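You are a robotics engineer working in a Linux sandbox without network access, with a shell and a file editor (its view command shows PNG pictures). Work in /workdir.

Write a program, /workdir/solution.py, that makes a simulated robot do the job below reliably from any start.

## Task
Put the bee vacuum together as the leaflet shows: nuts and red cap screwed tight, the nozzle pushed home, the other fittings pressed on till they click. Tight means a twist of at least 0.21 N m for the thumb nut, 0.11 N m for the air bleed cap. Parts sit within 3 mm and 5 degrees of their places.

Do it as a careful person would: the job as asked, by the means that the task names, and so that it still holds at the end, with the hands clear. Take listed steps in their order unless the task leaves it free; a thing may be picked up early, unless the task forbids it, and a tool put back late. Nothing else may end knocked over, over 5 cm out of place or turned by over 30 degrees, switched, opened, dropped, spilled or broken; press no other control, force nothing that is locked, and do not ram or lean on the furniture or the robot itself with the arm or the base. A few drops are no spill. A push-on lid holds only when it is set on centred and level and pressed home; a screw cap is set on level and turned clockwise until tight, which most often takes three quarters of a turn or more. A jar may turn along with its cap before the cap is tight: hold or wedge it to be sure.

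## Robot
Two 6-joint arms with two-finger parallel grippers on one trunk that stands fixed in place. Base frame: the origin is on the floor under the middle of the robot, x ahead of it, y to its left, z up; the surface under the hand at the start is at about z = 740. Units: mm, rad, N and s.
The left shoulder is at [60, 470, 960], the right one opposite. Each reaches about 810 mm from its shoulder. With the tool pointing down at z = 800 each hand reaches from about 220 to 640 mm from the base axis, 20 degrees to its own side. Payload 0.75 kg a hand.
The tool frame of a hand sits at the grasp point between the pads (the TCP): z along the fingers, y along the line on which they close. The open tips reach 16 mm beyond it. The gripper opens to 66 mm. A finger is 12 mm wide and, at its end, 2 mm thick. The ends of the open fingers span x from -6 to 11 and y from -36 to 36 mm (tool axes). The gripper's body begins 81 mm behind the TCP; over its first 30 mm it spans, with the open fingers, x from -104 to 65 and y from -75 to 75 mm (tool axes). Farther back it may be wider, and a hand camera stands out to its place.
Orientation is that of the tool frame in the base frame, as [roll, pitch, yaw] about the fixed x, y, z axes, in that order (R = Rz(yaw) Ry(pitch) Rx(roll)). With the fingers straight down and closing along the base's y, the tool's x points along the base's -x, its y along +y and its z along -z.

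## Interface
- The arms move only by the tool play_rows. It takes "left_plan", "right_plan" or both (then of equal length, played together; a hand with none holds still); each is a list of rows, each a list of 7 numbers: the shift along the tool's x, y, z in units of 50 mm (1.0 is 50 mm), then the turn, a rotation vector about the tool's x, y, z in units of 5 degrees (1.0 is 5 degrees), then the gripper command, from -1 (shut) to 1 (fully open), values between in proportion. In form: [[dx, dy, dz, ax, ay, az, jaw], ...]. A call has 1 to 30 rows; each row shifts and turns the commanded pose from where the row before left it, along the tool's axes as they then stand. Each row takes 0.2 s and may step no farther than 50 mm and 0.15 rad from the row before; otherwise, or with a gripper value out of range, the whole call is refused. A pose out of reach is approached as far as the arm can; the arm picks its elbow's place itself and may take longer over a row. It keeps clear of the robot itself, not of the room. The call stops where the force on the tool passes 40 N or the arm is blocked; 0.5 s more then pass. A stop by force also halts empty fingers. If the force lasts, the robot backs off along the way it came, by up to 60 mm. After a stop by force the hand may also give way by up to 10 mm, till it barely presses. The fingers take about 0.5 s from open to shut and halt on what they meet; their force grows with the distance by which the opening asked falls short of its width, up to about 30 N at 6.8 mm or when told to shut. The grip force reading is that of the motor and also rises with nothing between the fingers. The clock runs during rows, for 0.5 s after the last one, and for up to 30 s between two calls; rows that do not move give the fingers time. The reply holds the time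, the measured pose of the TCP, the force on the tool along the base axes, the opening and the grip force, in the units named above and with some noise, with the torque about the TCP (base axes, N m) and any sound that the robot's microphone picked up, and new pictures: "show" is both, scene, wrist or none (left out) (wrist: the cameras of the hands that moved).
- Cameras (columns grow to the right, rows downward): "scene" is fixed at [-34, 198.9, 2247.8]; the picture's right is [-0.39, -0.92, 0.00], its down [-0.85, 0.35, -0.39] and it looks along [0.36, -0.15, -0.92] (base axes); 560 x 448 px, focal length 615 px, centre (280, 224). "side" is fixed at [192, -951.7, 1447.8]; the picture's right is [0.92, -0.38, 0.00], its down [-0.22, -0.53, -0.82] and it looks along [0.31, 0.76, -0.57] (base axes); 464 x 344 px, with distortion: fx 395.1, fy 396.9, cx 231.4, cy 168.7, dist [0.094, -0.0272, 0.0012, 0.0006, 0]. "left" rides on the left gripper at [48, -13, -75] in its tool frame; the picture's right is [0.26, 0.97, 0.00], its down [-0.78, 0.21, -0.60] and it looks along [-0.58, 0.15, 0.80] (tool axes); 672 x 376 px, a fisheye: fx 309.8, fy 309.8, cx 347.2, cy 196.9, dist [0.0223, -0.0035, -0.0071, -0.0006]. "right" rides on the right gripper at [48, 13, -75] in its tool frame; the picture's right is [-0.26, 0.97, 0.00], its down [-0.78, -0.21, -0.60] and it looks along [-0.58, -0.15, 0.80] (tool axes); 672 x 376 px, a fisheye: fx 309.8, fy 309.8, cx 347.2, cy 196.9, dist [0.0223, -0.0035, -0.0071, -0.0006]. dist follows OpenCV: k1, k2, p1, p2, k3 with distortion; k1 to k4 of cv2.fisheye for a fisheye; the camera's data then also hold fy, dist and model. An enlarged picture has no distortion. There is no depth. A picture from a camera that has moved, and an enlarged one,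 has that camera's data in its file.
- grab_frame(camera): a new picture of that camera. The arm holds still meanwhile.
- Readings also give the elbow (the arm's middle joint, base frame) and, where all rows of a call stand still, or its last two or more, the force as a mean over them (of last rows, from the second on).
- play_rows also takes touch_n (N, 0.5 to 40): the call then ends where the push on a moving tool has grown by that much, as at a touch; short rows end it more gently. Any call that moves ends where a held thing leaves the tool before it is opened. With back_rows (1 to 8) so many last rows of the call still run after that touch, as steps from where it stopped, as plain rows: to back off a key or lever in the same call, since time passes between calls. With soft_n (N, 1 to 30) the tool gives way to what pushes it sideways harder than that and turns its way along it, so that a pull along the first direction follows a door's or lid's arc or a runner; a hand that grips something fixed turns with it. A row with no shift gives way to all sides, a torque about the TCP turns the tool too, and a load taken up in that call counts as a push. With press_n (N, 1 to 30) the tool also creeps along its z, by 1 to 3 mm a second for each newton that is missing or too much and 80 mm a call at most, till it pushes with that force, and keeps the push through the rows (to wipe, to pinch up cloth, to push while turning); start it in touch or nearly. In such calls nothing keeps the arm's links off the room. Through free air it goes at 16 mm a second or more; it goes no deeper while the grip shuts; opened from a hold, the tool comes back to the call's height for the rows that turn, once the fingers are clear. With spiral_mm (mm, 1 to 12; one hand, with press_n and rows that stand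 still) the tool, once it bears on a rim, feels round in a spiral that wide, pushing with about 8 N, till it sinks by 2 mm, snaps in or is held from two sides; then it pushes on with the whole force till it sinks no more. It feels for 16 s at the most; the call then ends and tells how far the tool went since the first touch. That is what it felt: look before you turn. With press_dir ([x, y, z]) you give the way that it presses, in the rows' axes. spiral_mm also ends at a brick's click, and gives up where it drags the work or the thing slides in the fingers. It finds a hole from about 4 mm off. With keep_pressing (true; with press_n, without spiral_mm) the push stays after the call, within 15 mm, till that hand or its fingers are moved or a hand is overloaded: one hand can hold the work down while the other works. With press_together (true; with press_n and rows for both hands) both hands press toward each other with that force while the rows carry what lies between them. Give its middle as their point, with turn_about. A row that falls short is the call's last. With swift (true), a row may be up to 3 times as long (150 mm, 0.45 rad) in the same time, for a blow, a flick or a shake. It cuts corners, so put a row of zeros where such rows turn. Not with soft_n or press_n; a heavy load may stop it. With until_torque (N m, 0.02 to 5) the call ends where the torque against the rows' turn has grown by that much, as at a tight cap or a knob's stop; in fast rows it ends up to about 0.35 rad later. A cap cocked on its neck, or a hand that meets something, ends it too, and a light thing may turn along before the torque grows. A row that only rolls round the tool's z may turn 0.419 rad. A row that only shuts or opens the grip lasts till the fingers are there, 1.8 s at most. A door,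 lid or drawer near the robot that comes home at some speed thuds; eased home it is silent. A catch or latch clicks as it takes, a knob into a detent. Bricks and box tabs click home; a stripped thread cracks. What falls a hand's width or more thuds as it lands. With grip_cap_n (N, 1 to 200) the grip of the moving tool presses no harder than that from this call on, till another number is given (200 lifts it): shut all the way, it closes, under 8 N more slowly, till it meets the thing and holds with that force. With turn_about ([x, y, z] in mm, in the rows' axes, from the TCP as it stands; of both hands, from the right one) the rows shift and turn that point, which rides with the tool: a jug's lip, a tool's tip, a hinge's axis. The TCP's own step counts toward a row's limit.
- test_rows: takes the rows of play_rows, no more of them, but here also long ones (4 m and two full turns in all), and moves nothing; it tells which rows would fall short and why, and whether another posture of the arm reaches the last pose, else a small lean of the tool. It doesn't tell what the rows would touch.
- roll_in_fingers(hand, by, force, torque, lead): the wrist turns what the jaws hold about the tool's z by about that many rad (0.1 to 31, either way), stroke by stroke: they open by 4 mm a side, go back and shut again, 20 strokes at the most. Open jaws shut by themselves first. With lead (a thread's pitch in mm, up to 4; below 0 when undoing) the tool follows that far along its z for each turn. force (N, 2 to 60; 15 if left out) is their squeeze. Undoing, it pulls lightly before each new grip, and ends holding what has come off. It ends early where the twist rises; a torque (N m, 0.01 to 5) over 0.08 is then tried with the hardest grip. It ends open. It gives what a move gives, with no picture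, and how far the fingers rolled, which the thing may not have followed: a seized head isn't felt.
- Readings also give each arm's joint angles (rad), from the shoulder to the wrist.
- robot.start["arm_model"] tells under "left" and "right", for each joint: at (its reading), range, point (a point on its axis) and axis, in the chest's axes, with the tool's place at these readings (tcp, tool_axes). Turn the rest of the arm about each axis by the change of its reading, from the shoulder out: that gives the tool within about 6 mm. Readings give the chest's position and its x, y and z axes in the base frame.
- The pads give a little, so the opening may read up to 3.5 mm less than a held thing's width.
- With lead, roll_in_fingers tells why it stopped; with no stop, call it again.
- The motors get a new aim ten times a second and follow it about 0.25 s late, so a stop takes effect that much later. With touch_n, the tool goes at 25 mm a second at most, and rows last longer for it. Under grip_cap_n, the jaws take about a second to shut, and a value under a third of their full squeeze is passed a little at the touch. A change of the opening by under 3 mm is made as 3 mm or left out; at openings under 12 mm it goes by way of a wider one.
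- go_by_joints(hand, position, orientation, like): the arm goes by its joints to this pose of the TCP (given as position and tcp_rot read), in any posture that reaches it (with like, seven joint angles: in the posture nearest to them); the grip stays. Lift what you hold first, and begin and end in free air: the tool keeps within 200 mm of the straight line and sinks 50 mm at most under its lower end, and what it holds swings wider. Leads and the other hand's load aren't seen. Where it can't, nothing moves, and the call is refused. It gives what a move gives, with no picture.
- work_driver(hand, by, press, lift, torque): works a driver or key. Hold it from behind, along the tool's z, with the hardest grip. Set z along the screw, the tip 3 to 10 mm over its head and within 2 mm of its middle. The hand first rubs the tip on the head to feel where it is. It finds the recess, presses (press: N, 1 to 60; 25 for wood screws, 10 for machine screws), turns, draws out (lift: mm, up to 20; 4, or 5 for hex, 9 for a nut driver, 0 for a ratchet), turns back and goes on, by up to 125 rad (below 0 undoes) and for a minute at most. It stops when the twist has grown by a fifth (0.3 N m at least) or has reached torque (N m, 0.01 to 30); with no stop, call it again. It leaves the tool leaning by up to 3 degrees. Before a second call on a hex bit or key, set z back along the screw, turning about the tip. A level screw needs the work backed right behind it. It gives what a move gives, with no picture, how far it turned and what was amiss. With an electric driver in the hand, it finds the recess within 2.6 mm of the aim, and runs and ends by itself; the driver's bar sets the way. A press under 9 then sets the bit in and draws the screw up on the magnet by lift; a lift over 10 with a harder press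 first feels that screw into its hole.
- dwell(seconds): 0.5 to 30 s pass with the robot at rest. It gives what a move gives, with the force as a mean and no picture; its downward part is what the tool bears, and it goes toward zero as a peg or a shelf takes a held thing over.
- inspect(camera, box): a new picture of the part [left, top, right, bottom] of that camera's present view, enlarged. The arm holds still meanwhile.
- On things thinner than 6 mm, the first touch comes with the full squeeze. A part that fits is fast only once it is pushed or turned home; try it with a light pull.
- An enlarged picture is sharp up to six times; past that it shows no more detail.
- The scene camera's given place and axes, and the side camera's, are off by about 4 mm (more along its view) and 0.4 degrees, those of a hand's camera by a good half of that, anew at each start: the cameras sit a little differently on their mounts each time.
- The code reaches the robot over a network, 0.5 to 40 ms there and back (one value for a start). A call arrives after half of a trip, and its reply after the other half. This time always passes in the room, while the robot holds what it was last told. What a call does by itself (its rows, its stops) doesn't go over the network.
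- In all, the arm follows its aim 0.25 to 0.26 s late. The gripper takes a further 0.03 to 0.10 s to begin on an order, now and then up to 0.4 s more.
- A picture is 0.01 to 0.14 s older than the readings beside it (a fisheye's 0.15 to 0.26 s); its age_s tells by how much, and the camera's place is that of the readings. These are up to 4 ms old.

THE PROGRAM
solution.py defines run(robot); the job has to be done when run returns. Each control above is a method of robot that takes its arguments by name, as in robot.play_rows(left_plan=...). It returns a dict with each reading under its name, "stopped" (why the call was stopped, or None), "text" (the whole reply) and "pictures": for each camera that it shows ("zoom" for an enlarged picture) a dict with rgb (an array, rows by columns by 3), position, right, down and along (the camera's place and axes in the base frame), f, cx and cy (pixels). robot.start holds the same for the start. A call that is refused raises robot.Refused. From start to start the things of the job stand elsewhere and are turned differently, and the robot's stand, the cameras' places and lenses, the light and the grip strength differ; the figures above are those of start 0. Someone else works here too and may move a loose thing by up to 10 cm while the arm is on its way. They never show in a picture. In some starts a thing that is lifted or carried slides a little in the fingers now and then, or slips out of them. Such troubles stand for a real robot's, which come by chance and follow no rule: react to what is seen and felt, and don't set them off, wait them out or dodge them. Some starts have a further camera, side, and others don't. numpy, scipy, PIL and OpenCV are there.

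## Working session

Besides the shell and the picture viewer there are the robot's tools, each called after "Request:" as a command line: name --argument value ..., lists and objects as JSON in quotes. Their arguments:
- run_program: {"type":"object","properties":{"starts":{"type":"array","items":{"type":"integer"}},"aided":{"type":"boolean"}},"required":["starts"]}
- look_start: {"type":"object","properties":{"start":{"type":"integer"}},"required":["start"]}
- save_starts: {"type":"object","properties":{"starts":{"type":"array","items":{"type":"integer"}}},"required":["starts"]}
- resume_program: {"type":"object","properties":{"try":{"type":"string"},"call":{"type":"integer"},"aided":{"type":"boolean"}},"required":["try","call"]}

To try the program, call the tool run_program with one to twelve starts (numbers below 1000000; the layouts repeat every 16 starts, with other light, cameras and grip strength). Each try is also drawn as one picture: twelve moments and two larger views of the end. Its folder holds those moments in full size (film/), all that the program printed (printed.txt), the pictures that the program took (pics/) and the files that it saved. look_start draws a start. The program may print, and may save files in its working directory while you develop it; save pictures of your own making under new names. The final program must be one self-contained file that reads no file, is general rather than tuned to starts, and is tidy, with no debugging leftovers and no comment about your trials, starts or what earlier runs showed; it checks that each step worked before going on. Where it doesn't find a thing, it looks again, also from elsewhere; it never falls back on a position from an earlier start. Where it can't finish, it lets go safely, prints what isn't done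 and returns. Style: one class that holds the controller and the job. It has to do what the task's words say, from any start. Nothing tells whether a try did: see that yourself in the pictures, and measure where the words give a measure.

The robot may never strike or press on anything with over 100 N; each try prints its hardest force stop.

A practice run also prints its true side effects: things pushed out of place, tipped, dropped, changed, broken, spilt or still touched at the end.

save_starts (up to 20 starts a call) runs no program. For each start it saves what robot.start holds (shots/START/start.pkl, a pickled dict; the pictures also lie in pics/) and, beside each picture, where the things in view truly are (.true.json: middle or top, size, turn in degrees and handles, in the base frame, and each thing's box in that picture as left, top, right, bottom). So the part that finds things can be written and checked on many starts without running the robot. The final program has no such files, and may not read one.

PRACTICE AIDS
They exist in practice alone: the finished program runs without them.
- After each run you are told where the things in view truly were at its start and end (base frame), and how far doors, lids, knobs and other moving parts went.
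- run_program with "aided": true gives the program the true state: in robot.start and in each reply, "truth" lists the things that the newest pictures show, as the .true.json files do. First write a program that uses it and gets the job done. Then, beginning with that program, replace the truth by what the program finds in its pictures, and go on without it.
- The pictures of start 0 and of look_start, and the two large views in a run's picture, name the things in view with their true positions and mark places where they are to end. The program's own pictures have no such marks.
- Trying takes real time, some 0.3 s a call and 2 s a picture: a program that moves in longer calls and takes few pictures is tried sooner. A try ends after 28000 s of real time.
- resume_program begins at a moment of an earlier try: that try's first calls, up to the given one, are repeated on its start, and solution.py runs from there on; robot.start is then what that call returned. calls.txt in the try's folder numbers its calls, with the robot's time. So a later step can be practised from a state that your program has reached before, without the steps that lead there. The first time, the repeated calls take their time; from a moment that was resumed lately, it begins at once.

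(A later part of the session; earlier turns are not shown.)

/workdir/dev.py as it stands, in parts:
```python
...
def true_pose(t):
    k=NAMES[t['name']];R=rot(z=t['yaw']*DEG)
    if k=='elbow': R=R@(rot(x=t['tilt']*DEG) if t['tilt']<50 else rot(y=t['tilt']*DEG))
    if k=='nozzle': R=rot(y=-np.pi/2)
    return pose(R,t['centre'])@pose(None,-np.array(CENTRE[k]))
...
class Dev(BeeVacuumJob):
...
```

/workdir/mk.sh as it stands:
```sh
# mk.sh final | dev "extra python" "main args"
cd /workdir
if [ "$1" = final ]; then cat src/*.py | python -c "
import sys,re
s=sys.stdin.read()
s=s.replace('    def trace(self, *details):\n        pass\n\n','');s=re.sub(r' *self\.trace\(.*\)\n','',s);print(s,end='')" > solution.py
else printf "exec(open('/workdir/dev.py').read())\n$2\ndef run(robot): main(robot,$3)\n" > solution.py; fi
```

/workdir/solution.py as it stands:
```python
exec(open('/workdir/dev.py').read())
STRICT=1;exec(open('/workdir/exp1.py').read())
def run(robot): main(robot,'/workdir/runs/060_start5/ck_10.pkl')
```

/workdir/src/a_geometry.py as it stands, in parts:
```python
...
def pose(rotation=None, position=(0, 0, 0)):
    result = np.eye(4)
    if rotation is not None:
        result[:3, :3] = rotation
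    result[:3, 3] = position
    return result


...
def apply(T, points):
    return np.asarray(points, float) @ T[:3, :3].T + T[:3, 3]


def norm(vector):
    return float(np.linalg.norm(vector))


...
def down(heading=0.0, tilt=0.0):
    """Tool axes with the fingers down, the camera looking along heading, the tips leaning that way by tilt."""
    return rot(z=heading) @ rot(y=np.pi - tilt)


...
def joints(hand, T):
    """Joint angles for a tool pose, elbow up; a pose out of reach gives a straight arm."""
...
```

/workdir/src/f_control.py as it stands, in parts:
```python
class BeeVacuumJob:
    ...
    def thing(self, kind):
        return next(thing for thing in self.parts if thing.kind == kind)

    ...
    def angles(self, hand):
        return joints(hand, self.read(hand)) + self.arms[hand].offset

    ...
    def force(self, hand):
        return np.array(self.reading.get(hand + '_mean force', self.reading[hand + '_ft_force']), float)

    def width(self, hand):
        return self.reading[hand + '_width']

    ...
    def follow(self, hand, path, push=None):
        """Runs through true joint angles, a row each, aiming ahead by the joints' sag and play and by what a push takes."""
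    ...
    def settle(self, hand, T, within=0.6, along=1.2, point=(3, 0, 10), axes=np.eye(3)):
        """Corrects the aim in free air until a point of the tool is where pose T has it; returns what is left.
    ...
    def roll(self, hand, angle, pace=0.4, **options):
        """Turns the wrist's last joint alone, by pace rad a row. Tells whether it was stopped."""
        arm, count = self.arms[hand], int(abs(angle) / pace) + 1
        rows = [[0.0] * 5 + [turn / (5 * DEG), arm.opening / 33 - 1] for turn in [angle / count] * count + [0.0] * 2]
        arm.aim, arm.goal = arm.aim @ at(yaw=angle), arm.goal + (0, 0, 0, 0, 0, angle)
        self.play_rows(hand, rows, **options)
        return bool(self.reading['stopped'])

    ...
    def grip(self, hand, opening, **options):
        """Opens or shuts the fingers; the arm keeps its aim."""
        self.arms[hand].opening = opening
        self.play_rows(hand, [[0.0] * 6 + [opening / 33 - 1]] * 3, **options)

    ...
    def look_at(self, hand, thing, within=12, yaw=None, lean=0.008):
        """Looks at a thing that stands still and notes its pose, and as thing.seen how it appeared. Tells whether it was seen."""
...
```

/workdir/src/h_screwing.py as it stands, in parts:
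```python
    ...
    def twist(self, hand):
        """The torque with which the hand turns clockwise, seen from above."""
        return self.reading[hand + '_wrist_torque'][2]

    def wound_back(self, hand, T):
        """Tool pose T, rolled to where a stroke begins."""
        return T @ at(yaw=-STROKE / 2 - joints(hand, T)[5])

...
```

```bash
cd /workdir && cat src/g_handling.py
```

```text
    # ------------------------------------------------------------ planning grasps

    def merit(self, hand, T, opening, obstacles, lift, way=(0, 0, 1)):
        """How well the hand works at pose T and up to lift from it along a way; under 0 it can't."""
        poses, room = (T, pose(None, lift * np.array(way)) @ T, T @ at(z=-45)), 25.0
        for P in poses:
            room = min(room, hand_room(hand, P, opening, obstacles))
            if room < 4:
                return room
        return 4 + (room - 3) * np.exp(-0.5 * max(strain(hand, P) for P in poses))

    def taking(self, hand, thing, grasp, origin):
        """The best merit for taking the thing from an origin, and the pose alike to it that has this merit."""
        opening, obstacles = opening_for(thing.kind, grasp), self.obstacles(thing)
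        return max(((self.merit(hand, T @ grasp, opening, obstacles, 25), T) for T in alike(thing.kind, origin)), key=FIRST)

    def putting(self, hand, thing, grasp, place, lift):
        """The same for putting it in a place, along its own axis unless it lies."""
        opening, obstacles = width_for(thing.kind, grasp) + 3, self.obstacles(thing)
        way = place[:3, 2] if thing.kind == 'nozzle' else (0, 0, 1)
        return max(((self.merit(hand, T @ grasp, opening, obstacles, lift, way), T) for T in alike(thing.kind, place)), key=FIRST)

    def plan(self, thing, place, tilts, hands=HANDS, lift=20, origin=None):
        """The hand, grasp and poses by which the thing best gets to a place, from where it is or from an origin; or None."""
        plans = []
        for hand in hands:
            for grasp, awkwardness in grasps(hand, thing.kind, tilts):
                take, start = self.taking(hand, thing, grasp, thing.T if origin is None else origin)
                put, end = self.putting(hand, thing, grasp, place, lift) if take >= LEAST_MERIT else (0, None)
                if put >= LEAST_MERIT:
                    plans.append(Record(hand=hand, grasp=grasp, start=start, end=end,
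                                        merit=np.log((take - 4) * (put - 4)) - 0.03 * awkwardness))
        return max(plans, key=lambda plan: plan.merit, default=None)

    def givers(self, thing):
        """The hands that can take the thing in some way."""
        return [hand for hand in HANDS
                if any(self.taking(hand, thing, grasp, thing.T)[0] >= LEAST_MERIT for grasp, _ in grasps(hand, thing.kind, None))]

    def takers(self, thing, place):
        """The hands that can fit the thing in its place."""
        spec = PARTS[thing.kind]
        return [hand for hand in HANDS if any(self.putting(hand, thing, grasp, place, spec.lift)[0] >= LEAST_MERIT
                                              for grasp, _ in grasps(hand, thing.kind, spec.tilts))]

    # ------------------------------------------------------------ taking and placing

    def expect(self, hand, thing, within, yaw=None):
        thing.lost = not self.look_at(hand, thing, within, yaw)
        if thing.lost:
            raise RuntimeError(f'the {thing.kind} is not where it was seen')

    def approach(self, hand, thing, grasp, opening):
        """Brings the open fingers round a thing, looking twice on the way."""
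        clear = free_of(SHAPES[thing.kind], grasp, opening)
        self.take_turn(hand)
        self.arms[hand].opening = opening
        self.travel(hand, thing.T @ grasp @ at(z=-clear - 45))
        self.expect(hand, thing, 25)
        if self.merit(hand, thing.T @ grasp, opening, self.obstacles(thing), 20) < 1:
            raise RuntimeError(f'the {thing.kind} cannot be taken as planned')
        self.glide(hand, thing.T @ grasp @ at(z=-clear))
        self.expect(hand, thing, 6)
        self.settle(hand, thing.T @ grasp @ at(z=-clear), 1.5, 2.5)
        self.glide(hand, thing.T @ grasp, 12)
        if self.settle(hand, thing.T @ grasp, 0.9, 0.9) > 3:
            raise RuntimeError(f'the fingers do not get round the {thing.kind}')

    def lay_hold(self, hand, thing, grasp):
        arm, width = self.arms[hand], width_for(thing.kind, grasp)
        self.approach(hand, thing, grasp, opening_for(thing.kind, grasp))
        self.grip(hand, 0)
        if not width - 6 < self.width(hand) < width + 5:
            raise RuntimeError(f'the fingers shut to {self.width(hand)} mm on the {thing.kind}')
        arm.held, arm.grasp, arm.source = thing, inv(thing.T) @ self.tool(hand), thing.T
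        arm.grasp = pose(None, (grasp[:3, 3] - arm.grasp[:3, 3]) @ grasp[:3, 1] * grasp[:3, 1]) @ arm.grasp

    def take(self, hand, thing, grasp):
        self.lay_hold(hand, thing, grasp)
        self.glide(hand, raised(self.goal(hand), 25), 10)
        self.check_hold(hand)

    def check_hold(self, hand, view=None):
        """Sees how the held thing sits in the fingers."""
        arm = self.arms[hand]
        thing, shape = arm.held, SHAPES[arm.held.kind]
        thing.T = self.tool(hand) @ inv(arm.grasp)
        view = view or self.look(hand, self.points_of(thing), 6)
        T = view.tool @ inv(arm.grasp)
        doubt = (2, 2, 2, 0.05, 0.05, 0.05)
        found = best_fit(view, shape, T, doubt, [view.fingers])
        if found.share < 0.85:
            pinch = view.tool @ PINCH
            slides = [pinch @ step((x, 0, z, 0, swing, 0)) @ inv(pinch) @ T for x in span(6, 1) for z in span(6, 1)
                      for swing in span(14, 2) * DEG]
            slides += [T @ at(yaw=twist) for twist in span(18, 2) * DEG if not PARTS[thing.kind].round]
            slid = best_fit(view, shape, search(view, shape, T, np.array(slides), [view.fingers])[0], doubt, [view.fingers])
            found = slid if slid.share > found.share + 0.05 else found
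        if found.share < GOOD_SHARE:
            raise RuntimeError(f'the {thing.kind} is not seen in the fingers')
        arm.grasp, thing.T = inv(found.T) @ view.tool, found.T

    def let_go(self, hand, rise=40):
        """Opens the fingers as far as there is room for, and draws them back."""
        arm = self.arms[hand]
        thing, T, width = arm.held, self.tool(hand), self.width(hand)
        obstacles = self.obstacles()
        arm.held = None
        self.grip(hand, next((min(66, width + more) for more in (18, 14, 10, 7)
                              if hand_room(hand, T, width + more, obstacles) > 6), min(66, width + 5)))
        self.glide(hand, self.goal(hand) @ at(z=-rise), 14)

    def line_up(self, hand, base, seat, before):
        """Holds the part so far before its seat, by what the hand's camera sees of it and of the base.

        Returns the part's pose at the seat."""
        arm = self.arms[hand]
        seen = PARTS[arm.held.kind].wide or base.kind == 'board'  # these were sighted beforehand
        for _ in range(3):
            self.check_hold(hand)
            seen |= self.look_at(hand, base, 5)
            if not seen:
                raise RuntimeError(f'the {base.kind} is not where it was seen')
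            place = base.seen @ inv(base.seat) @ seat
            T = place @ at(z=before) @ arm.grasp
            far = norm(self.tool(hand)[:3, 3] - T[:3, 3])
            if far > 2:
                self.glide(hand, T, 8)
            if far < 12:
                break
        self.settle(hand, T, 0.5, 1.5, inv(arm.grasp)[:3, 3], place[:3, :3])
        return place

    def carry_to(self, hand, base, seat, lift, hover=0.0):
        """Brings the held part to lift before a seat, provided that the hand has room there as it holds the part."""
        arm, place = self.arms[hand], base.T @ inv(base.seat) @ seat
        self.travel(hand, place @ at(z=lift) @ arm.grasp)
        self.check_hold(hand)
        if hand_room(hand, place @ at(z=hover) @ arm.grasp, self.width(hand), self.obstacles()) < -2:
            raise RuntimeError(f'the {arm.held.kind} has slid too far in the fingers')

    def insert(self, hand, base, seat, entry, force):
        """Brings the held part into a seat, feeling round where it lands on the rim. Returns how far it stays short."""
        arm = self.arms[hand]
        for aside in FEELING_ROUND:
            place = self.line_up(hand, base, seat @ at(*aside), entry + 3)
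            short = self.press(hand, place @ arm.grasp, force, -place[:3, 2], entry)
            if short < entry - 2.5:
                return short
            self.glide(hand, place @ at(z=entry + 8) @ arm.grasp, 8)
        raise RuntimeError(f'the {arm.held.kind} does not enter its seat')

    def measure(self, hand, thing, base):
        """Sees a part that has been put on, together with its base. Returns its pose on the can, or None."""
        self.look_at(hand, base, 5)
        found = self.find_in(self.look(hand, self.points_of(thing), 8), thing, 5, 0 if PARTS[thing.kind].round else 0.1,
                             (5, 5, 5, 0.1, 0.1, 0.1))
        if found.share < GOOD_SHARE:
            return None
        thing.T = found.T
        return base.seat @ inv(base.seen) @ found.T

    def sight(self, hand, base, T):
        """Looks at a base with the empty hand from where it will bring a part that hides it."""
        self.take_turn(hand)
        self.arms[hand].opening = 66
        self.travel(hand, T)
        self.expect(hand, base, 20)

    def deck(self):
        """The part by which the can is seen and moved."""
        plate = self.thing('plate')
        return plate if plate.built else self.thing('can')

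    # ------------------------------------------------------------ shifting parts on the table

    def lane(self, width, room):
        """The part of the table over which the can slides to its site, with so much room round that."""
        circles = [circle(radius, 0, T)[1][0] for radius, T in ((width, self.thing('can').T), (room, SITE))]
        return hull_of(np.vstack(circles))

    def set_down(self, hand, end):
        """Stands the held thing at this pose on the table, or the elbow on the peg."""
        arm = self.arms[hand]
        thing = arm.held
        if thing.kind == 'elbow' and lean_of(end) < 0.2:
            board = self.thing('board')
            seat = PEG @ at(yaw=yaw_of(inv(board.T) @ end))
            self.carry_to(hand, board, seat, 38)
            self.insert(hand, board, seat, 16, 3)
            end = end @ LEAN_ON_PEG if not lean_of(end) else end
        else:
            self.travel(hand, raised(end @ arm.grasp, 20))
            with suppress(RuntimeError):
                self.check_hold(hand)
            self.press(hand, end @ arm.grasp, 2)
        self.let_go(hand, 50)
        thing.T = pose(end[:3, :3], (*thing.T[:2, 3], end[2, 3]))

    def free_spots(self, thing, giver, taker, off_lane=False):
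        """Places on the table where there is room for the thing and both hands may reach it, the likeliest first."""
        radius = disc_of(SHAPES[thing.kind], ORIGIN)[2] * (2 if thing.kind == 'elbow' else 1)
        low, high = self.table + ((radius + 15,), (-radius - 15,))
        spots = np.mgrid[low[0]:min(high[0], 720):15, low[1]:high[1]:15].reshape(2, -1).T
        taken = [hull_of(self.points_of(other)) for other in self.things if other is not thing]
        room = np.min([outside(hull, spots) for hull in taken + [self.lane(110, 145)] * off_lane], axis=0) - radius
        spots, room = spots[room > 12], room[room > 12]
        away = {hand: np.linalg.norm(spots - shoulder(hand)[:2], axis=1) for hand in HANDS}
        cost = (np.maximum(abs(away[taker] - 450) - 70, 0) + 0.6 * np.maximum(away[giver] - 560, 0) - np.minimum(room, 60)
                + 0.1 * np.linalg.norm(spots - thing.T[:2, 3], axis=1))
        chosen = []
        for spot in spots[np.argsort(cost)]:
            if len(chosen) < 12 and all(norm(spot - other) > 50 for other in chosen):
                chosen.append(spot)
        return chosen

    def stands(self, thing, giver, taker, off_lane=False):
        """Poses at which the thing can stand while a hand takes it anew."""
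        if thing.kind == 'elbow':
            return [upright(self.thing('board').T @ PEG @ at(yaw=turn * DEG)) for turn in range(0, 360, 20)]
        if thing.kind == 'nozzle':
            return [self.thing('board').T @ CRADLE]
        return [at(x, y, TABLE, yaw_of(thing.T) + turn * DEG) for x, y in self.free_spots(thing, giver, taker, off_lane)
                for turn in ((0, 45, 90, 135) if thing.kind == 'battery' else (0,))]

    def staging(self, thing, place, off_lane=False):
        """A plan that brings the thing to a spot from which it can be put in its place."""
        spec, options = PARTS[thing.kind], []
        for giver, taker in product(self.givers(thing), self.takers(thing, place)):
            enough = len(options) + (3 if spec.round else 8)
            for spot in self.stands(thing, giver, taker, off_lane):
                left = spot @ (LEAN_ON_PEG if thing.kind == 'elbow' else ORIGIN)
                second = len(options) < enough and self.plan(thing, place, spec.tilts, [taker], spec.lift, left)
                first = second and self.plan(thing, spot, None, [giver], 38 if thing.kind == 'elbow' else 20)
                if first:
                    options.append((first.merit + second.merit, first))
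        return max(options, key=FIRST, default=(0, None))[1]

    def easing(self, thing):
        """A plan that brings the thing at least to where it is easier to take: the elbow with its bend towards the arm."""
        for hand in self.givers(thing):
            choices = [self.stands(thing, hand, hand)]
            for x, y in self.free_spots(thing, hand, hand)[:4] if thing.kind == 'elbow' else ():
                wanted = np.arctan2(*(shoulder(hand)[:2] - (x, y))[::-1]) - np.arctan2(thing.T[1, 2], thing.T[0, 2])
                choices.append([pose(rot(z=wanted + turn) @ thing.T[:3, :3], (x, y, thing.T[2, 3])) for turn in (0, 0.5, -0.5)])
            for ends in choices:
                plans = [plan for end in ends[:18] if (plan := self.plan(thing, end, None, [hand], 38))]
                if plans:
                    return max(plans, key=lambda plan: plan.merit)
        return None

    def shift(self, thing, plan):
        if thing.kind == 'elbow' and lean_of(plan.end) < 0.2:
            board = self.thing('board')
            self.sight(plan.hand, board, board.T @ pose(down(), (20, 0, 120)))
        thing.T = plan.start
        self.take(plan.hand, thing, plan.grasp)
        self.set_down(plan.hand, plan.end)

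    def fetch(self, thing, seat):
        """Takes a thing so that it can be put in its seat, if need be by way of another spot.

        Returns the hand and the seat, turned as suits that hand."""
        spec, can = PARTS[thing.kind], self.thing('can')
        for _ in range(5):
            place = can.T @ seat @ at(z=spec.hover)
            plan = self.plan(thing, place, spec.tilts, HANDS, spec.lift)
            if plan:
                seat = inv(can.T) @ plan.end @ at(z=-spec.hover)
                if spec.wide:
                    self.sight(plan.hand, self.deck(), raised(plan.end @ plan.grasp, 70))
                thing.T = plan.start
                self.take(plan.hand, thing, plan.grasp)
                return plan.hand, seat
            plan = self.staging(thing, place)
            if not plan and self.deck() is can and not self.at_site():
                self.bring_can()
            elif plan := plan or self.easing(thing):
                self.shift(thing, plan)
            else:
                break
        raise RuntimeError(f'no hand can bring the {thing.kind} to its place')

    # ------------------------------------------------------------ moving the can

    def can_path(self, target):
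        start = self.thing('can').T
        shift, turn = (target[:3, 3] - start[:3, 3]) * (1, 1, 0), wrap(yaw_of(target) - yaw_of(start))
        count = 2 + int(max(norm(shift), 100 * abs(turn)) / 15)
        return [pose(None, s * shift) @ start @ at(yaw=s * turn) for s in np.linspace(0, 1, count)]

    def at_site(self):
        way = gap(self.thing('can').T, SITE)
        return norm(way[:2]) < 9 and abs(way[5]) < 7 * DEG

    def bring_can(self):
        """Clears the way and slides the can to its site."""
        for thing in self.things:
            if thing.built or thing.kind in FIXTURES or self.at_site():
                continue
            in_lane = outside(self.lane(88, 115), self.points_of(thing)[::3]).min() < 0
            if in_lane or norm(thing.T[:2, 3] - SITE[:2, 3]) < 170:
                seat = LUGS[0] @ PLATE_TOP if thing.kind == 'nut' else PARTS[thing.kind].seat
                plan = self.staging(thing, SITE @ seat @ at(z=PARTS[thing.kind].hover), off_lane=True)
                if plan:
                    self.shift(thing, plan)
                elif in_lane:
                    raise RuntimeError(f'the {thing.kind} is in the way of the can')
        self.move_can()

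    def move_can(self):
        """Slides the can over the table, in as many pulls as it takes."""
        can = self.thing('can')
        for _ in range(8):
            if self.at_site():
                return
            path, options = self.can_path(SITE), []
            obstacles = self.obstacles(*[thing for thing in self.things if thing.built])
            for hand in HANDS:
                for grasp in LUG_GRASPS:
                    merits, last = [], joints(hand, can.T @ grasp)
                    for T in path:
                        merit, q = self.merit(hand, T @ grasp, 46, obstacles, 40), joints(hand, T @ grasp)
                        if merit < 6 or abs(q - last).max() > 1:
                            break
                        merits.append(merit)
                        last = q
                    if len(merits) > 1:
                        options.append((len(merits) + min(merits) / 30 - grasp[2, 2], len(merits), hand, grasp))
            if not options:
                break
            _, count, hand, grasp = max(options, key=FIRST)
            self.approach(hand, can, grasp, 46)
            self.grip(hand, 0)
            grasp, poses = inv(can.T) @ raised(self.goal(hand), 3), self.can_path(path[count - 1])
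            self.haul(hand, [joints(hand, between(A, B, s) @ grasp) for A, B in zip(poses, poses[1:]) for s in (0.5, 1)])
            self.move_thing(can, upright(self.tool(hand) @ inv(grasp), can.T[2, 3]))
            self.let_go(hand, 90)
            self.expect(hand, can, 30, 0.4)
        raise RuntimeError('the can could not be brought to its place')
```

```bash
cd /workdir && cat src/i_job.py src/e_parts.py
```

```text
    # ------------------------------------------------------------ surveying the table

    def scene_view(self):
        """The scene camera's picture, put together from enlarged parts, with both arms out of the way."""
        for hand in HANDS:
            self.park(hand)
        whole = self.call('grab_frame', camera='scene')['pictures']['scene']
        size = np.array(whole['rgb'].shape[1::-1])
        tile = size // 3 + 2
        corners = [(size - tile) * (column, row) // 2 for row in range(3) for column in range(3)]
        tiles = [self.call('inspect', camera='scene', box=np.r_[corner, corner + tile].tolist()) for corner in corners]
        picture = stitch(whole, [reply['pictures']['zoom'] for reply in tiles], 3)
        return make_view(picture, pose(None, self.scene_shift) @ camera_pose(picture))

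    def hand_views(self):
        """Pictures of the table from high above it, taken by one hand after the other."""
        for hand in HANDS:
            for x, y, heading in ((300, 640, 0), (300, 400, 0), (300, 150, 0), (400, 150, -1.3), (400, 330, 1.3)):
                self.arms[hand].opening = 66
                self.travel(hand, pose(down(heading * SIDE[hand], -0.1), (x, y * SIDE[hand], 1030)))
                yield self.hand_picture(hand, [150, 0, 545, 375])
            self.park(hand)

    def find_things(self, view):
        """Looks all over the table for the things that are sought: the large ones first, then among what they leave."""
        tones = tones_of(view, pixels_over(view, MID_TABLE if self.table is None else self.table, TABLE))
        if self.table is None:
            self.table = table_extent(view, tones)
        for by_colour in (True, False):
            for thing in [thing for thing in self.parts if thing.sought and (by_colour or thing.kind not in FIXTURES)]:
                others = [other for other in self.things if not other.sought and not other.lost]
                colour = coloured(tones, COLOURS[thing.kind]) if by_colour else unlike_wood(tones)
                colour = colour * pixels_beside(view, [other for other in others if not (other.built and thing.built)])
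                found = spot(view, colour, thing.kind, [thing.seat] if thing.built else rests(thing.kind), self.table,
                             [(SHAPES[other.kind], other.T) for other in others], 0.55 if by_colour else 0.7)
                if found:
                    self.move_thing(thing, found.T)
                    thing.sought = thing.lost = False

    def survey(self):
        """Finds the loose parts and the can anew; where one is lost, the hands look for it too."""
        for thing in self.parts:
            if thing.kind in FIXTURES:
                thing.sought = thing.T is None and thing.kind in COLOURS
            else:
                thing.sought = not thing.built or thing is self.deck()
        self.find_things(self.scene_view())
        for thing in self.parts:
            thing.sought &= thing.lost and thing.kind not in FIXTURES
        views = self.hand_views()
        while missing := [thing.kind for thing in self.parts if thing.sought]:
            view = next(views, None)
            if view is None:
                raise RuntimeError(f"the {' and the '.join(missing)} cannot be found")
            self.find_things(view)
        board = self.thing('board')
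        if board.T is None:
            board.T = upright(self.thing('nozzle').T @ inv(CRADLE), TABLE)

    # ------------------------------------------------------------ the steps of the leaflet

    def put_on(self, kind):
        """Sets a part in its seat and, if it is one that clicks, presses it home."""
        thing, spec = self.thing(kind), PARTS[kind]
        if not thing.built:
            hand, seat = self.fetch(thing, self.thing('cage').seat @ at(z=94) if kind == 'cage top' else spec.seat)
            base, clicks = self.deck(), self.clicks
            self.carry_to(hand, base, seat, spec.lift, spec.hover)
            if spec.lift > spec.entry + 30:
                place = self.line_up(hand, base, seat, spec.lift - 22)
                self.glide(hand, place @ at(z=spec.entry + 8) @ self.arms[hand].grasp, 12)
            self.insert(hand, base, seat, spec.entry, spec.force)
            thing.fast = self.clicks > clicks
            self.let_go(hand, 60)
            found = self.measure(hand, thing, base)
            off = None if found is None else gap(seat, found)
            if not thing.fast and (off is None or norm(off[:2]) > 3 or abs(off[2]) > (6 if spec.thumb else 2.5)
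                                   or norm(off[3:5]) > (8 if spec.thumb else 4) * DEG):
                raise RuntimeError(f'the {kind} does not sit in its seat')
            if found is not None and kind in ('cage', 'elbow'):  # these have play
                seat = seat @ (at(*off[:2]) if kind == 'cage' else at(yaw=off[5]))
            self.build_in(thing, seat)
        if spec.thumb and not thing.fast:
            self.thumb(thing)

    def thumb(self, thing):
        """Presses a part home with the fingertips."""
        spec, obstacles, tips = PARTS[thing.kind], self.obstacles(thing), at(3.5, 0, 16)
        point, opening = spec.thumb
        headings = (90, 270) if thing.kind == 'elbow' else range(0, 360, 30)
        options = [(hand, pose(down(heading * DEG, tilt * DEG), point) @ inv(tips), tilt)
                   for hand in HANDS for heading in headings for tilt in STEEP]
        hand, grasp, _ = max(options, key=lambda o: self.merit(o[0], thing.T @ o[1], opening, obstacles, 30) - 0.2 * o[2])
        self.take_turn(hand)
        self.arms[hand].opening = 66
        self.travel(hand, raised(thing.T @ grasp, 45))
        self.expect(hand, self.deck(), 10)
        self.look_at(hand, thing, 6)
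        self.grip(hand, opening)
        for force in (spec.force, spec.force + 5):
            self.glide(hand, raised(thing.T @ grasp, 10), 10)
            self.settle(hand, raised(thing.T @ grasp, 10), 1.0, 2.0)
            clicks = self.clicks
            self.press(hand, thing.T @ grasp, force)
            if self.clicks > clicks:
                break
        self.glide(hand, raised(thing.T @ grasp, 45), 14)
        self.grip(hand, 66)
        found = self.measure(hand, thing, self.deck())
        if self.clicks == clicks and (found is None or norm(found[:3, 3] - thing.seat[:3, 3]) > 2):
            raise RuntimeError(f'the {thing.kind} does not click home')
        thing.fast = True

    def start_nut(self, lug):
        """Runs a nut down its stud, but not yet tight, which would tip the plate."""
        seat = lug @ PLATE_TOP
        nuts = [thing for thing in self.things if thing.kind == 'nut']
        nut = next((nut for nut in nuts if nut.built and norm(nut.seat[:3, 3] - seat[:3, 3]) < 10), None)
        if nut:
            hand = self.reach_over(nut)
        else:
            nut = min((nut for nut in nuts if not nut.built), key=lambda nut: norm(nut.T[:3, 3] - shoulder('left')))
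            hand, seat = self.fetch(nut, seat)
            self.start_thread(hand, seat)
            for _ in range(4):
                self.stroke(hand, nut)
                self.grip(hand, PARTS['nut'].width + 16)
        self.leave_thread(hand)

    def screw_tight(self, thing):
        hand = self.reach_over(thing)
        self.tighten(hand, thing)
        self.leave_thread(hand)
        found = self.measure(hand, thing, self.thing('plate'))
        if found is not None and norm(found[:3, 3] - thing.seat[:3, 3]) > 3:
            raise RuntimeError(f'the {thing.kind} is tight before it is down')

    def leave_thread(self, hand):
        self.glide(hand, raised(self.tool(hand), 45))
        self.look_at(hand, self.thing('plate'), 12)

    def start_cap(self):
        cap = self.thing('cap')
        if not cap.built:
            hand, seat = self.fetch(cap, PARTS['cap'].seat)
            self.start_thread(hand, seat)
            self.leave_thread(hand)

    def slide(self, hand, place):
        """Slides the held nozzle along the tube, so gently that the elbow stays on. Returns how far it is short of home."""
        arm, way = self.arms[hand], -place[:3, 2]
        aside, push = np.zeros(3), 0.0
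        depth = aim = (arm.held.T[:3, 3] - place[:3, 3]) @ way
        for _ in range(90):
            aim = max(aim, min(aim + 1, depth + 1.5))
            self.follow(hand, [joints(hand, pose(None, aside + aim * way) @ place @ arm.grasp)] * 2, push * way)
            miss = place[:3, 3] - arm.held.T[:3, 3]
            before, depth = depth, -miss @ way
            across = miss + depth * way
            self.trace(hand, place @ arm.grasp, depth, push, -self.force(hand) @ way)
            stalled = depth - before < 0.4 and aim - depth > 1.2
            if self.popped or depth > 1.5 or (stalled and push > (1.5 if depth > -2 else 4)):
                break
            if not push:
                aside += 0.4 * across * (abs(across) > 0.4)
            push += 0.6 * stalled
        self.follow(hand, [joints(hand, pose(None, aside + depth * way) @ place @ arm.grasp)] * 3)
        return -depth

    def push_nozzle_on(self):
        nozzle, elbow, spec = self.thing('nozzle'), self.thing('elbow'), PARTS['nozzle']
        seat = elbow.seat @ NOZZLE_SEAT
        if not elbow.fast:
            self.thumb(elbow)
        self.popped = False
        if not nozzle.built:
            hand, _ = self.fetch(nozzle, seat)
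            self.carry_to(hand, elbow, seat, spec.lift)
            for aside in FEELING_ROUND:
                place = self.line_up(hand, elbow, seat @ at(*aside), spec.entry + 3)
                if self.slide(hand, place) < spec.entry - 8:
                    break
                self.glide(hand, place @ at(z=spec.entry + 10) @ self.arms[hand].grasp, 4)
                if self.popped:
                    elbow.fast = False
                    raise RuntimeError('the elbow has come loose')
            else:
                raise RuntimeError('the nozzle does not go on the tube')
        elif not nozzle.fast:
            plan = self.plan(nozzle, nozzle.T, spec.tilts)
            if not plan:
                raise RuntimeError('no hand reaches the nozzle')
            hand = plan.hand
            self.lay_hold(hand, nozzle, plan.grasp)
            self.look_at(hand, elbow, 5)
            self.slide(hand, elbow.seen @ NOZZLE_SEAT)
        else:
            return
        self.build_in(nozzle, inv(self.thing('can').T) @ nozzle.T)
        self.let_go(hand, 60)
        elbow.fast = not self.popped
        found = self.measure(hand, nozzle, elbow)
        if found is not None:
            nozzle.seat = found
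        nozzle.fast = elbow.fast and gap(seat, nozzle.seat)[2] < 2
        if not nozzle.fast:
            raise RuntimeError('the nozzle is not home' if elbow.fast else 'the elbow has come loose')

    def steps(self):
        nuts = [thing for thing in self.parts if thing.kind == 'nut']
        return [('finding the parts', self.survey), ('calibrating the arms', self.calibrate),
                *[(kind, partial(self.put_on, kind)) for kind in ('cage', 'cage top', 'ring')],
                ('placing the can', self.bring_can), ('plate', partial(self.put_on, 'plate')),
                *[(f'nut {k + 1}', partial(self.start_nut, lug)) for k, lug in enumerate(LUGS)],
                *[(f'tightening nut {k + 1}', partial(self.screw_tight, nut)) for k, nut in enumerate(nuts)],
                *[(f'checking nut {k + 1}', partial(self.screw_tight, nut)) for k, nut in enumerate(nuts)],
                ('cap', self.start_cap), ('tightening the cap', partial(self.screw_tight, self.thing('cap'))),
                *[(kind, partial(self.put_on, kind)) for kind in ('filter', 'motor', 'battery', 'muffler', 'elbow')],
                ('nozzle', self.push_nozzle_on)]

    # ------------------------------------------------------------ when something goes wrong

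    def free_hand(self, hand):
        """Puts back what the hand holds, or opens it, and draws it away."""
        arm = self.arms[hand]
        thing = arm.held
        if thing and not thing.built and self.width(hand) > width_for(thing.kind, arm.grasp) - 6:
            on_can = thing.T[2, 3] > TABLE + 60 and norm(thing.T[:2, 3] - self.thing('can').T[:2, 3]) < 130
            self.glide(hand, pose(None, 40 * (thing.T[:3, 2] if on_can else np.array([0, 0, 1]))) @ self.tool(hand), 10)
            self.set_down(hand, arm.source)
        elif thing or self.tool(hand)[2, 3] < 1000:
            if thing:
                thing.lost = not thing.built
            self.let_go(hand, 60)

    def clear_hands(self):
        for hand in HANDS:
            for _ in range(3):
                with suppress(RuntimeError, self.robot.Refused):
                    self.free_hand(hand)
                    break

    def attempt(self, step):
        """Does a step; after trouble it frees the hands, looks at the table anew and tries again."""
        for failures in range(TRIES):
            try:
                if failures:
                    self.clear_hands()
                    self.survey()
                return step()
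            except (RuntimeError, self.robot.Refused) as trouble:
                if failures == TRIES - 1:
                    raise
                print(f'Trying again, since {trouble}.')

    def assemble(self):
        left = self.steps()
        try:
            while left:
                self.attempt(left[0][1])
                left.pop(0)
        except (RuntimeError, self.robot.Refused) as trouble:
            print(f"Giving up, since {trouble}. Not done: {', '.join(name for name, _ in left)}.")
            self.clear_hands()
        else:
            print('The bee vacuum is put together.')
        for hand in HANDS:
            with suppress(RuntimeError, self.robot.Refused):
                self.park(hand)


def run(robot):
    BeeVacuumJob(robot).assemble()


# ---------------------------------------------------------------- what is known of each part

STROKE = 5.5  # of the wrist when it turns a nut
WRIST_FRICTION = 0.07  # N m
GENTLE = 7.0  # N, the most that a part is pushed with before it has entered its seat
TRIES = 5  # of each step
LEAST_MERIT = 4.5
SURE_SHARE = 0.72
GOOD_SHARE = 0.5  # of a model's edges must be found in a picture
PINCH = at(3, 0, 10)  # the point between the pads at which things are taken
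ANY_TILT = (0, 12, 24, 34, 44, 56, 68)
FEELING_ROUND = ((0, 0), (0, 0), (1.3, 0), (-1.3, 0), (0, 1.3), (0, -1.3), (2.6, 0), (-2.6, 0), (0, 2.6), (0, -2.6))


def part(pinch, width, seat, entry, force, tilts=(0, 12, 24), round=True, wall=0.0, wide=False, lift=0.0, hover=0.0,
         thumb=None, tight=0.0):
    """pinch, width: the height at which it is taken, and its width there; wall: its radius, if it is taken by the wall;
    seat: its place on the can; entry: how far before that it first meets the rest; lift: from how far it has to come;
    hover: how far above the seat the fingers run out of room; force: what presses it home; tilts: of the hand that fits it;
    wide: it hides the can from the hand that holds it; tight: the twist asked for, if it is screwed on;
    thumb: where, and how far open, the fingertips can press it till it clicks, if it does."""
    return Record(pinch=pinch, width=width, seat=seat, entry=entry, force=force, tilts=tilts, round=round, wall=wall,
                  wide=wide, lift=lift or entry + 22, hover=hover, thumb=thumb, tight=tight)


SITE = at(372, 126, TABLE, -60 * DEG)  # where the left hand reaches all threads from above, and the right one the inlet
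PLATE_TOP = at(z=129)
NOZZLE_SEAT = ELBOW_TUBE @ at(z=50, yaw=np.pi / 2)
STEEP = (0, 12, 24, 34)
PARTS = {
    'can': part(108, 22, ORIGIN, 0, 0, round=False),
    'board': part(0, 0, ORIGIN, 0, 0, round=False),
    'leaflet': part(0, 0, ORIGIN, 0, 0, round=False),
    'tin': part(0, 0, ORIGIN, 0, 0),
    'cage': part(93, 2, at(z=6), 14, 4, wall=49, wide=True, lift=140),
    'cage top': part(17, 30, at(z=100), 6, 26, thumb=((0, 0, 9), 44)),
    'ring': part(9, 8, at(z=115), 6, 3, wall=79.5, wide=True, hover=7),
    'plate': part(16, 28, at(z=123), 14, 8, STEEP, round=False, wide=True),
    'nut': part(11, 27.4, PLATE_TOP, 9, 3, (0,), tight=0.21),
    'cap': part(11, 28.6, PLATE_TOP @ BLEED_NECK, 12, 3, (0,), tight=0.11),
    'filter': part(16.5, 39, PLATE_TOP @ MOTOR_SEAT, 9, 12),
    'motor': part(50, 54, PLATE_TOP @ MOTOR_SEAT, 20, 30, STEEP, thumb=((0, 0, 75), 14)),
    'battery': part(38, 30, PLATE_TOP @ BATTERY_BAY, 13, 28, STEEP, round=False, thumb=((0, 0, 49), 14)),
    'muffler': part(14, 45, PLATE_TOP @ MOTOR_SEAT @ at(z=65), 12, 28, STEEP, thumb=((0, 0, 26), 14)),
    'elbow': part(33, 28, PLATE_TOP, 20, 28, (32, 40, 48, 56), round=False, thumb=((0, -5, 62), 14)),
    'nozzle': part(33, 34, PLATE_TOP @ NOZZLE_SEAT, 25, 2, (0, 7, 14, 21)),
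}
FIXTURES = ('board', 'leaflet', 'tin')
LUG_GRASPS = [lug @ pose(down(heading * DEG, tilt * DEG), (3, 0, 110)) @ inv(PINCH)
              for lug in LUGS for heading, tilt in ((0, 0), (180, 0), (180, 25), (180, 50))]
TUBE_GRASPS = [pose(rot(y=roll * DEG) @ down(side * np.pi / 2, side * pitch * DEG), (0, -25, 55)) @ inv(PINCH) @ at(z=-2)
               for roll in (0, -25, 25, -75, 75, -99, 99) for pitch in (15, 0, -15, -30, -45, -60) for side in (1, -1)]


def grasps(hand, kind, tilts):
    """Tool poses, in a part's axes, that take it with the fingers leaning by one of the tilts, each with its awkwardness.

    Without tilts: all that will do for shifting it, also those that are askew or short of its middle."""
    spec, result = PARTS[kind], []
    if kind == 'elbow' and not tilts:
        return [(grasp, 0) for grasp in TUBE_GRASPS]
    ways = product(tilts, [0], [0]) if tilts else product(ANY_TILT, (0, -15, 15) if kind == 'battery' else [0], (0, 7, 13))
    for tilt, askew, short in ways:
        lean = tilt * DEG
        if short and (tilt < 40 or spec.width < 30 or kind == 'nozzle'):
            continue
        if kind == 'elbow':  # by its upright leg, with the hand over the tube, it can be pressed on in one go
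            poses = [pose(down(-np.pi / 2, -lean), (0, -1, spec.pinch))]
        elif kind == 'nozzle':
            poses = [pose(CRADLE[:3, :3].T @ down(0, lean), (0, 0, spec.pinch))]
        else:
            point = (-short, -SIDE[hand] * spec.wall, spec.pinch - 6 + 6 * np.cos(lean) + 5.5 * np.sin(lean))
            headings = [0] if spec.round else (0, 90) if kind == 'battery' else range(0, 360, 15)
            poses = [at(yaw=(heading + askew) * DEG) @ pose(down(0, lean), point) for heading in headings]
        pinch = at(0.5, 0, 10) if spec.tight and not tilt else PINCH
        result += [(T @ inv(pinch), tilt + 6 * abs(askew) + 5 * short) for T in poses]
    return result


def alike(kind, T):
    """The poses in which a part looks and fits as at pose T."""
    turns = {'nozzle': (0, -12, 12, -24, 24), 'battery': (0, 180)}.get(kind, range(0, 360, 15 if PARTS[kind].round else 360))
    return [T @ at(yaw=turn * DEG) for turn in turns]


def width_for(kind, grasp):
    return 46 if kind == 'battery' and abs(grasp[1, 1]) > 0.7 else PARTS[kind].width


def opening_for(kind, grasp):
    return min(66, width_for(kind, grasp) + (12 if kind in ('elbow', 'nozzle') else 22))
```

```bash
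cd /workdir && cat src/a_geometry.py src/d_space.py; cat exp1.py
```

```text
"""Assembles the bee vacuum with two arms. Lengths are in mm, angles in rad, poses are 4 x 4 matrices."""
import re
from contextlib import suppress
from functools import partial
from itertools import product
from operator import itemgetter
from types import SimpleNamespace as Record

import cv2
import numpy as np
from scipy.optimize import least_squares
from scipy.spatial.transform import Rotation

DEG = np.pi / 180
TABLE = 740.0
HANDS = ('left', 'right')
SIDE = {'left': 1, 'right': -1}
OTHER = {'left': 'right', 'right': 'left'}
FIRST = itemgetter(0)


# ---------------------------------------------------------------- geometry

def pose(rotation=None, position=(0, 0, 0)):
    result = np.eye(4)
    if rotation is not None:
        result[:3, :3] = rotation
    result[:3, 3] = position
    return result


def inv(T):
    return pose(T[:3, :3].T, -T[:3, :3].T @ T[:3, 3])


def rot(x=0.0, y=0.0, z=0.0):
    return cv2.Rodrigues(np.array([x, y, z], float))[0]


def rotvec(rotation):
    return Rotation.from_matrix(rotation).as_rotvec()


def at(x=0.0, y=0.0, z=0.0, yaw=0.0):
    return pose(rot(z=yaw), (x, y, z))


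def step(vector):
    """The pose given by a shift and a rotation vector."""
    return pose(rot(*vector[3:]), vector[:3])


def gap(A, B):
    """Shift and rotation vector that lead from pose A to pose B, in A's axes."""
    return np.r_[A[:3, :3].T @ (B[:3, 3] - A[:3, 3]), rotvec(A[:3, :3].T @ B[:3, :3])]


def apply(T, points):
    return np.asarray(points, float) @ T[:3, :3].T + T[:3, 3]


def norm(vector):
    return float(np.linalg.norm(vector))


def wrap(angle):
    return (angle + np.pi) % (2 * np.pi) - np.pi


def yaw_of(T):
    return np.arctan2(T[1, 0] - T[0, 1], T[0, 0] + T[1, 1])


def lean_of(T):
    return np.arccos(np.clip(T[2, 2], -1, 1))


def raised(T, height):
    return at(z=height) @ T


def upright(T, z=None):
    return at(T[0, 3], T[1, 3], T[2, 3] if z is None else z, yaw_of(T))


def down(heading=0.0, tilt=0.0):
    """Tool axes with the fingers down, the camera looking along heading, the tips leaning that way by tilt."""
    return rot(z=heading) @ rot(y=np.pi - tilt)


# ---------------------------------------------------------------- the arms

UPPER_ARM = np.array([59.5, 0, 300.0])
FOREARM = 300.0
WRIST_TO_TCP = 199.8
EASY_REACH = 590.0  # from the shoulder to the wrist
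JOINT_LOW = np.array([-3.05, -1.81, 0.33, -1.9, 0.2, -3.05])
JOINT_HIGH = np.array([3.05, 1.22, 3.1, 1.9, 2.19, 3.05])


def shoulder(hand):
    return np.array([60.0, 470.0 * SIDE[hand], 960.0])


def chain(hand, q):
    """Tool pose at the joint angles q, with each joint's axis and a point on it."""
    waist = rot(z=q[0])
    elbow = shoulder(hand) + waist @ rot(y=q[1]) @ UPPER_ARM
    forearm = waist @ rot(y=q[1] + q[2])
    wrist = elbow + FOREARM * forearm[:, 2]
    rolled = forearm @ rot(z=q[3])
    tool = rolled @ rot(y=q[4]) @ rot(z=q[5])
    axes = np.array([waist[:, 2], waist[:, 1], waist[:, 1], forearm[:, 2], rolled[:, 1], tool[:, 2]])
    points = np.array([shoulder(hand), shoulder(hand), elbow, wrist, wrist, wrist])
    return pose(tool, wrist + WRIST_TO_TCP * tool[:, 2]), axes, points


def forward(hand, q):
    return chain(hand, q)[0]


def levers(hand, q, behind=0.0):
    """Shift of a point of the tool's axis per rad of each joint."""
    T, axes, points = chain(hand, q)
    return np.cross(axes, T[:3, 3] - behind * T[:3, 2] - points)


def joints(hand, T):
    """Joint angles for a tool pose, elbow up; a pose out of reach gives a straight arm."""
    wrist = T[:3, 3] - WRIST_TO_TCP * T[:3, 2] - shoulder(hand)
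    upper, offset = norm(UPPER_ARM), np.arctan2(UPPER_ARM[0], UPPER_ARM[2])
    bend = np.arccos(np.clip((wrist @ wrist - upper ** 2 - FOREARM ** 2) / (2 * upper * FOREARM), -1, 1))
    waist = np.arctan2(wrist[1], wrist[0])
    lift = (np.arctan2(np.hypot(*wrist[:2]), wrist[2]) - offset
            - np.arctan2(FOREARM * np.sin(bend), upper + FOREARM * np.cos(bend)))
    R = (rot(z=waist) @ rot(y=lift + bend + offset)).T @ T[:3, :3]
    return np.array([waist, lift, bend + offset, np.arctan2(R[1, 2], R[0, 2]), np.arccos(np.clip(R[2, 2], -1, 1)),
                     np.arctan2(R[2, 1], -R[2, 0])])


def room_in_joints(q):
    return float(np.min(np.minimum(q - JOINT_LOW, JOINT_HIGH - q)))


def play(hand, q):
    """Middle and half width of the band by which each joint stays behind its aim."""
    load = levers(hand, q, 110)[1, 2] / 400
    middle = np.array([0, 0.93 * load, -0.42, 0, 0, 0])
    half = np.array([0.1, 0.65 * abs(load) + 0.01, 0.3, 0.1, 0.12, 0.18])
    return middle * DEG, half * DEG


GIVE = np.array([0.83, 0.16, 0.2, 0.6, 0.9, 3.0]) * DEG / 1000  # rad per N mm


# ---------------------------------------------------------------- room for the hand

HAND_BODY = np.array(
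    [(x, y, z) for x in (-35, 0, 35) for y in (-75, -38, 0, 38, 75) for z in (-81, -111)]
    + [(x, y, z) for x, z in ((-60, -105), (-100, -100), (-110, -140)) for y in (-25, 25)]
    + [(x, y, z) for x in (42, 65) for y in (-24, 0, 24) for z in (-68, -90)]
    + [(40 * np.cos(a), 40 * np.sin(a), z) for a in np.arange(6) * 60 * DEG for z in (-160, -215)], float)


def distance_to(shape, points):
    """Distance of each point from the shape's bodies, negative inside."""
    result = np.full(len(points), 1e3)
    for outer, inner, z0, z1, frame in shape.tubes:
        x, y, z = apply(frame, points).T
        r = np.hypot(x, y)
        aside = np.maximum(r - outer, inner - r if inner else -1e3)
        along = np.maximum(z0 - z, z - z1)
        result = np.minimum(result, np.where((aside > 0) & (along > 0), np.hypot(aside, along), np.maximum(aside, along)))
    for normals, limits in shape.solids:
        result = np.minimum(result, (points @ normals.T - limits).max(1))
    return result


def clearance(points, obstacles):
    """Distance of each point from the nearest of the obstacles, as far as it is under about 40 mm."""
    result = np.full(len(points), 40.0)
    for shape, T in obstacles:
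        local = apply(inv(T), points)
        near = np.all((local > shape.low - 40) & (local < shape.high + 40), axis=1)
        if near.any():
            result[near] = np.minimum(result[near], distance_to(shape, local[near]))
    return result


def disc_of(shape, T):
    """Middle and radius of a disc on the table that covers the shape."""
    (x, y), radius = cv2.minEnclosingCircle(apply(T, shape.points)[:, :2].astype(np.float32))
    return x, y, radius


def hull_of(points):
    return cv2.convexHull(np.float32(points)[:, :2].copy())


def outside(hull, points):
    """How far outside a polygon on the table each of the points lies."""
    return np.array([-cv2.pointPolygonTest(hull, (float(p[0]), float(p[1])), True) for p in points])


def hand_room(hand, T, opening, obstacles):
    """How much room the hand has at this pose, in mm; under 0 it touches something or is out of reach."""
    q = joints(hand, T)
    if room_in_joints(q) < 0.02:
        return -100.0
    fingers = apply(T, [p for back in (0, 8, 18, 30, 45, 65) for p in finger_corners(opening, back)])
    body = apply(T, HAND_BODY)
    room = clearance(np.r_[fingers, body], obstacles)
    return min(3 * room[:len(fingers)].min(), room[len(fingers):].min(), body[:, 2].min() - TABLE,
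               5 * (fingers[:, 2].min() - TABLE), 10 + 200 * room_in_joints(q))


def free_of(shape, grasp, opening):
    """How far the tool has to go back from a grasp until its tips are clear of the shape."""
    tips = [(x, y, 16) for x in (-2, 9) for y in np.linspace(-opening / 2, opening / 2, 15)]
    return 8 + max((back for back in range(0, 60, 2) if distance_to(shape, apply(grasp @ at(z=-back), tips)).min() < 2), default=10)


def strain(hand, T):
    """How far the wrist is twisted from its easy posture."""
    q = joints(hand, T)
    return abs(q[3]) + 0.5 * abs(q[5]) + 3 * max(0.0, 0.6 - q[4]) + 5 * max(0.0, 0.75 - q[2])


def between(A, B, share):
    return A @ step(share * gap(A, B))


def eased(length, pace):
    """Shares of a way of this length, row by row, with a gentle start and end."""
    count = max(1, int(np.ceil(1.4 * length / pace + min(2.0, length / 5))))
    t = np.arange(1, count + 1) / count
    return t - 0.4 * np.sin(2 * np.pi * t) / (2 * np.pi) if count > 2 else t


def in_rows(hand, q, aims):
    """These joint angles, with as many put between them as the limits of a row ask for."""
    result = []
    for aim in aims:
        way = gap(forward(hand, q), forward(hand, aim))
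        count = int(max(norm(way[:3]) / 45, norm(way[3:]) / 0.135, abs(aim - q).max() / 0.17)) + 1
        result += [q + (aim - q) * k / count for k in range(1, count + 1)]
        q = aim
    return result


def climb(hand, T, height):
    """Joint angles that lead from pose T up to a height, drawing the hand in where the arm would be stretched."""
    path, rise = [joints(hand, T)], height - T[2, 3]
    for share in eased(abs(rise), 35) if abs(rise) > 1 else []:
        P = raised(T, share * rise)
        wrist = P[:3, 3] - WRIST_TO_TCP * P[:3, 2] - shoulder(hand)
        reach = max(EASY_REACH, norm(T[:3, 3] - WRIST_TO_TCP * T[:3, 2] - shoulder(hand)) - 0.1 * abs(share * rise))
        excess = max(0.0, 1 - np.sqrt(max(reach ** 2 - wrist[2] ** 2, 1e4)) / norm(wrist[:2]))
        path.append(joints(hand, at(*(-excess * wrist[:2])) @ P))
    return [np.clip(q, JOINT_LOW, JOINT_HIGH) for q in path]
def note(s,h,th,tag):
    v=s.look(h,s.points_of(th),12);f=s.find_in(v,th,10,0,(5,5,5,.05,.05,.05));T=s.tool(h)
    print('   %-7s q5 %4.1f tcp'%(tag,s.angles(h)[5]),T[:3,3].round(1),'nut',apply(f.T,(0,0,11)).round(1),'in tool',apply(inv(T)@f.T,(0,0,11)).round(1),'lean %.1f'%(lean_of(f.T)/DEG),'F',s.force(h).round(0),'tw',s.twist(h))
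    th.T=pose(th.T[:3,:3],f.T[:3,3])
def stroke(s,hand,thing):
    spec=PARTS['nut']
    s.roll(hand,-STROKE/2-s.angles(hand)[5]);note(s,hand,thing,'back')
    T=s.wound_back(hand,pose(down(),apply(thing.T,(0,0,spec.pinch)))@at(z=-10))
    s.follow(hand,[joints(hand,T)]*2);s.settle(hand,T,0.9,1.5,(0,0,10));s.grip(hand,0);note(s,hand,thing,'grip')
    for k in range(4): s.roll(hand,STROKE/4,0.25);note(s,hand,thing,'roll')
    s.grip(hand,44);note(s,hand,thing,'open')
def ex(s):
    nuts=[t for t in s.parts if t.kind=='nut']
    for nut in sorted(nuts,key=lambda n:n.T[1,3])[:2]:
        h=s.reach_over(nut);stroke(s,h,nut);stroke(s,h,nut);s.leave_thread(h)
    raise SystemError
Dev.assemble=ex
```

```bash
cd /workdir && cat > exp2.py <<'EOF'
CAPS=[2,4,8]
def tr(s,h,th,tag):
    s.robot.grab_frame(camera=h);t=s.robot.truth;C=true_pose(t['can'][0]);n=min(t['nut'],key=lambda n:norm(n['centre']-th.T[:3,3]))
    print('   %-6s can'%tag,C[:3,3].round(1),'yaw',t['can'][0]['yaw'],'tilt',t['can'][0]['tilt'],'nut',n['centre'],n['yaw'],'w',s.width(h),'gf',s.reading[h+'_grip_force'],'F',s.force(h).round(0),'tw',s.twist(h),'clk',s.reading['clock'])
def stroke(s,hand,thing):
    spec=PARTS['nut'];cap=CAPS[len([n for n in s.things if n.kind=='nut' and n.built])-1]
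    s.roll(hand,-STROKE/2-s.angles(hand)[5]);s.look_at(hand,thing,6)
    T=s.wound_back(hand,pose(down(),apply(thing.T,(0,0,spec.pinch)))@at(z=-10))
    s.follow(hand,[joints(hand,T)]*2);s.settle(hand,T,0.9,1.5,(0,0,10));s.grip(hand,0,grip_cap_n=cap);s.grip(hand,0);tr(s,hand,thing,'grip%d'%cap)
    s.roll(hand,STROKE,0.4);tr(s,hand,thing,'roll')
    s.grip(hand,44,grip_cap_n=200)
Dev.stroke=stroke
EOF
bash mk.sh dev "STRICT=1;exec(open('/workdir/exp2.py').read())" "'/workdir/runs/056_start5/ck_07.pkl',9"; ls runs | tail -5; ls runs/056_start5
```

```text
057_start5
058_start5
059_start5
060_start5
061_start5
calls.txt
ck_01.pkl
ck_02.pkl
ck_03.pkl
ck_04.pkl
ck_05.pkl
ck_06.pkl
ck_07.pkl
ck_08.pkl
film
film.png
ov
pics
printed.txt
solution.py
```

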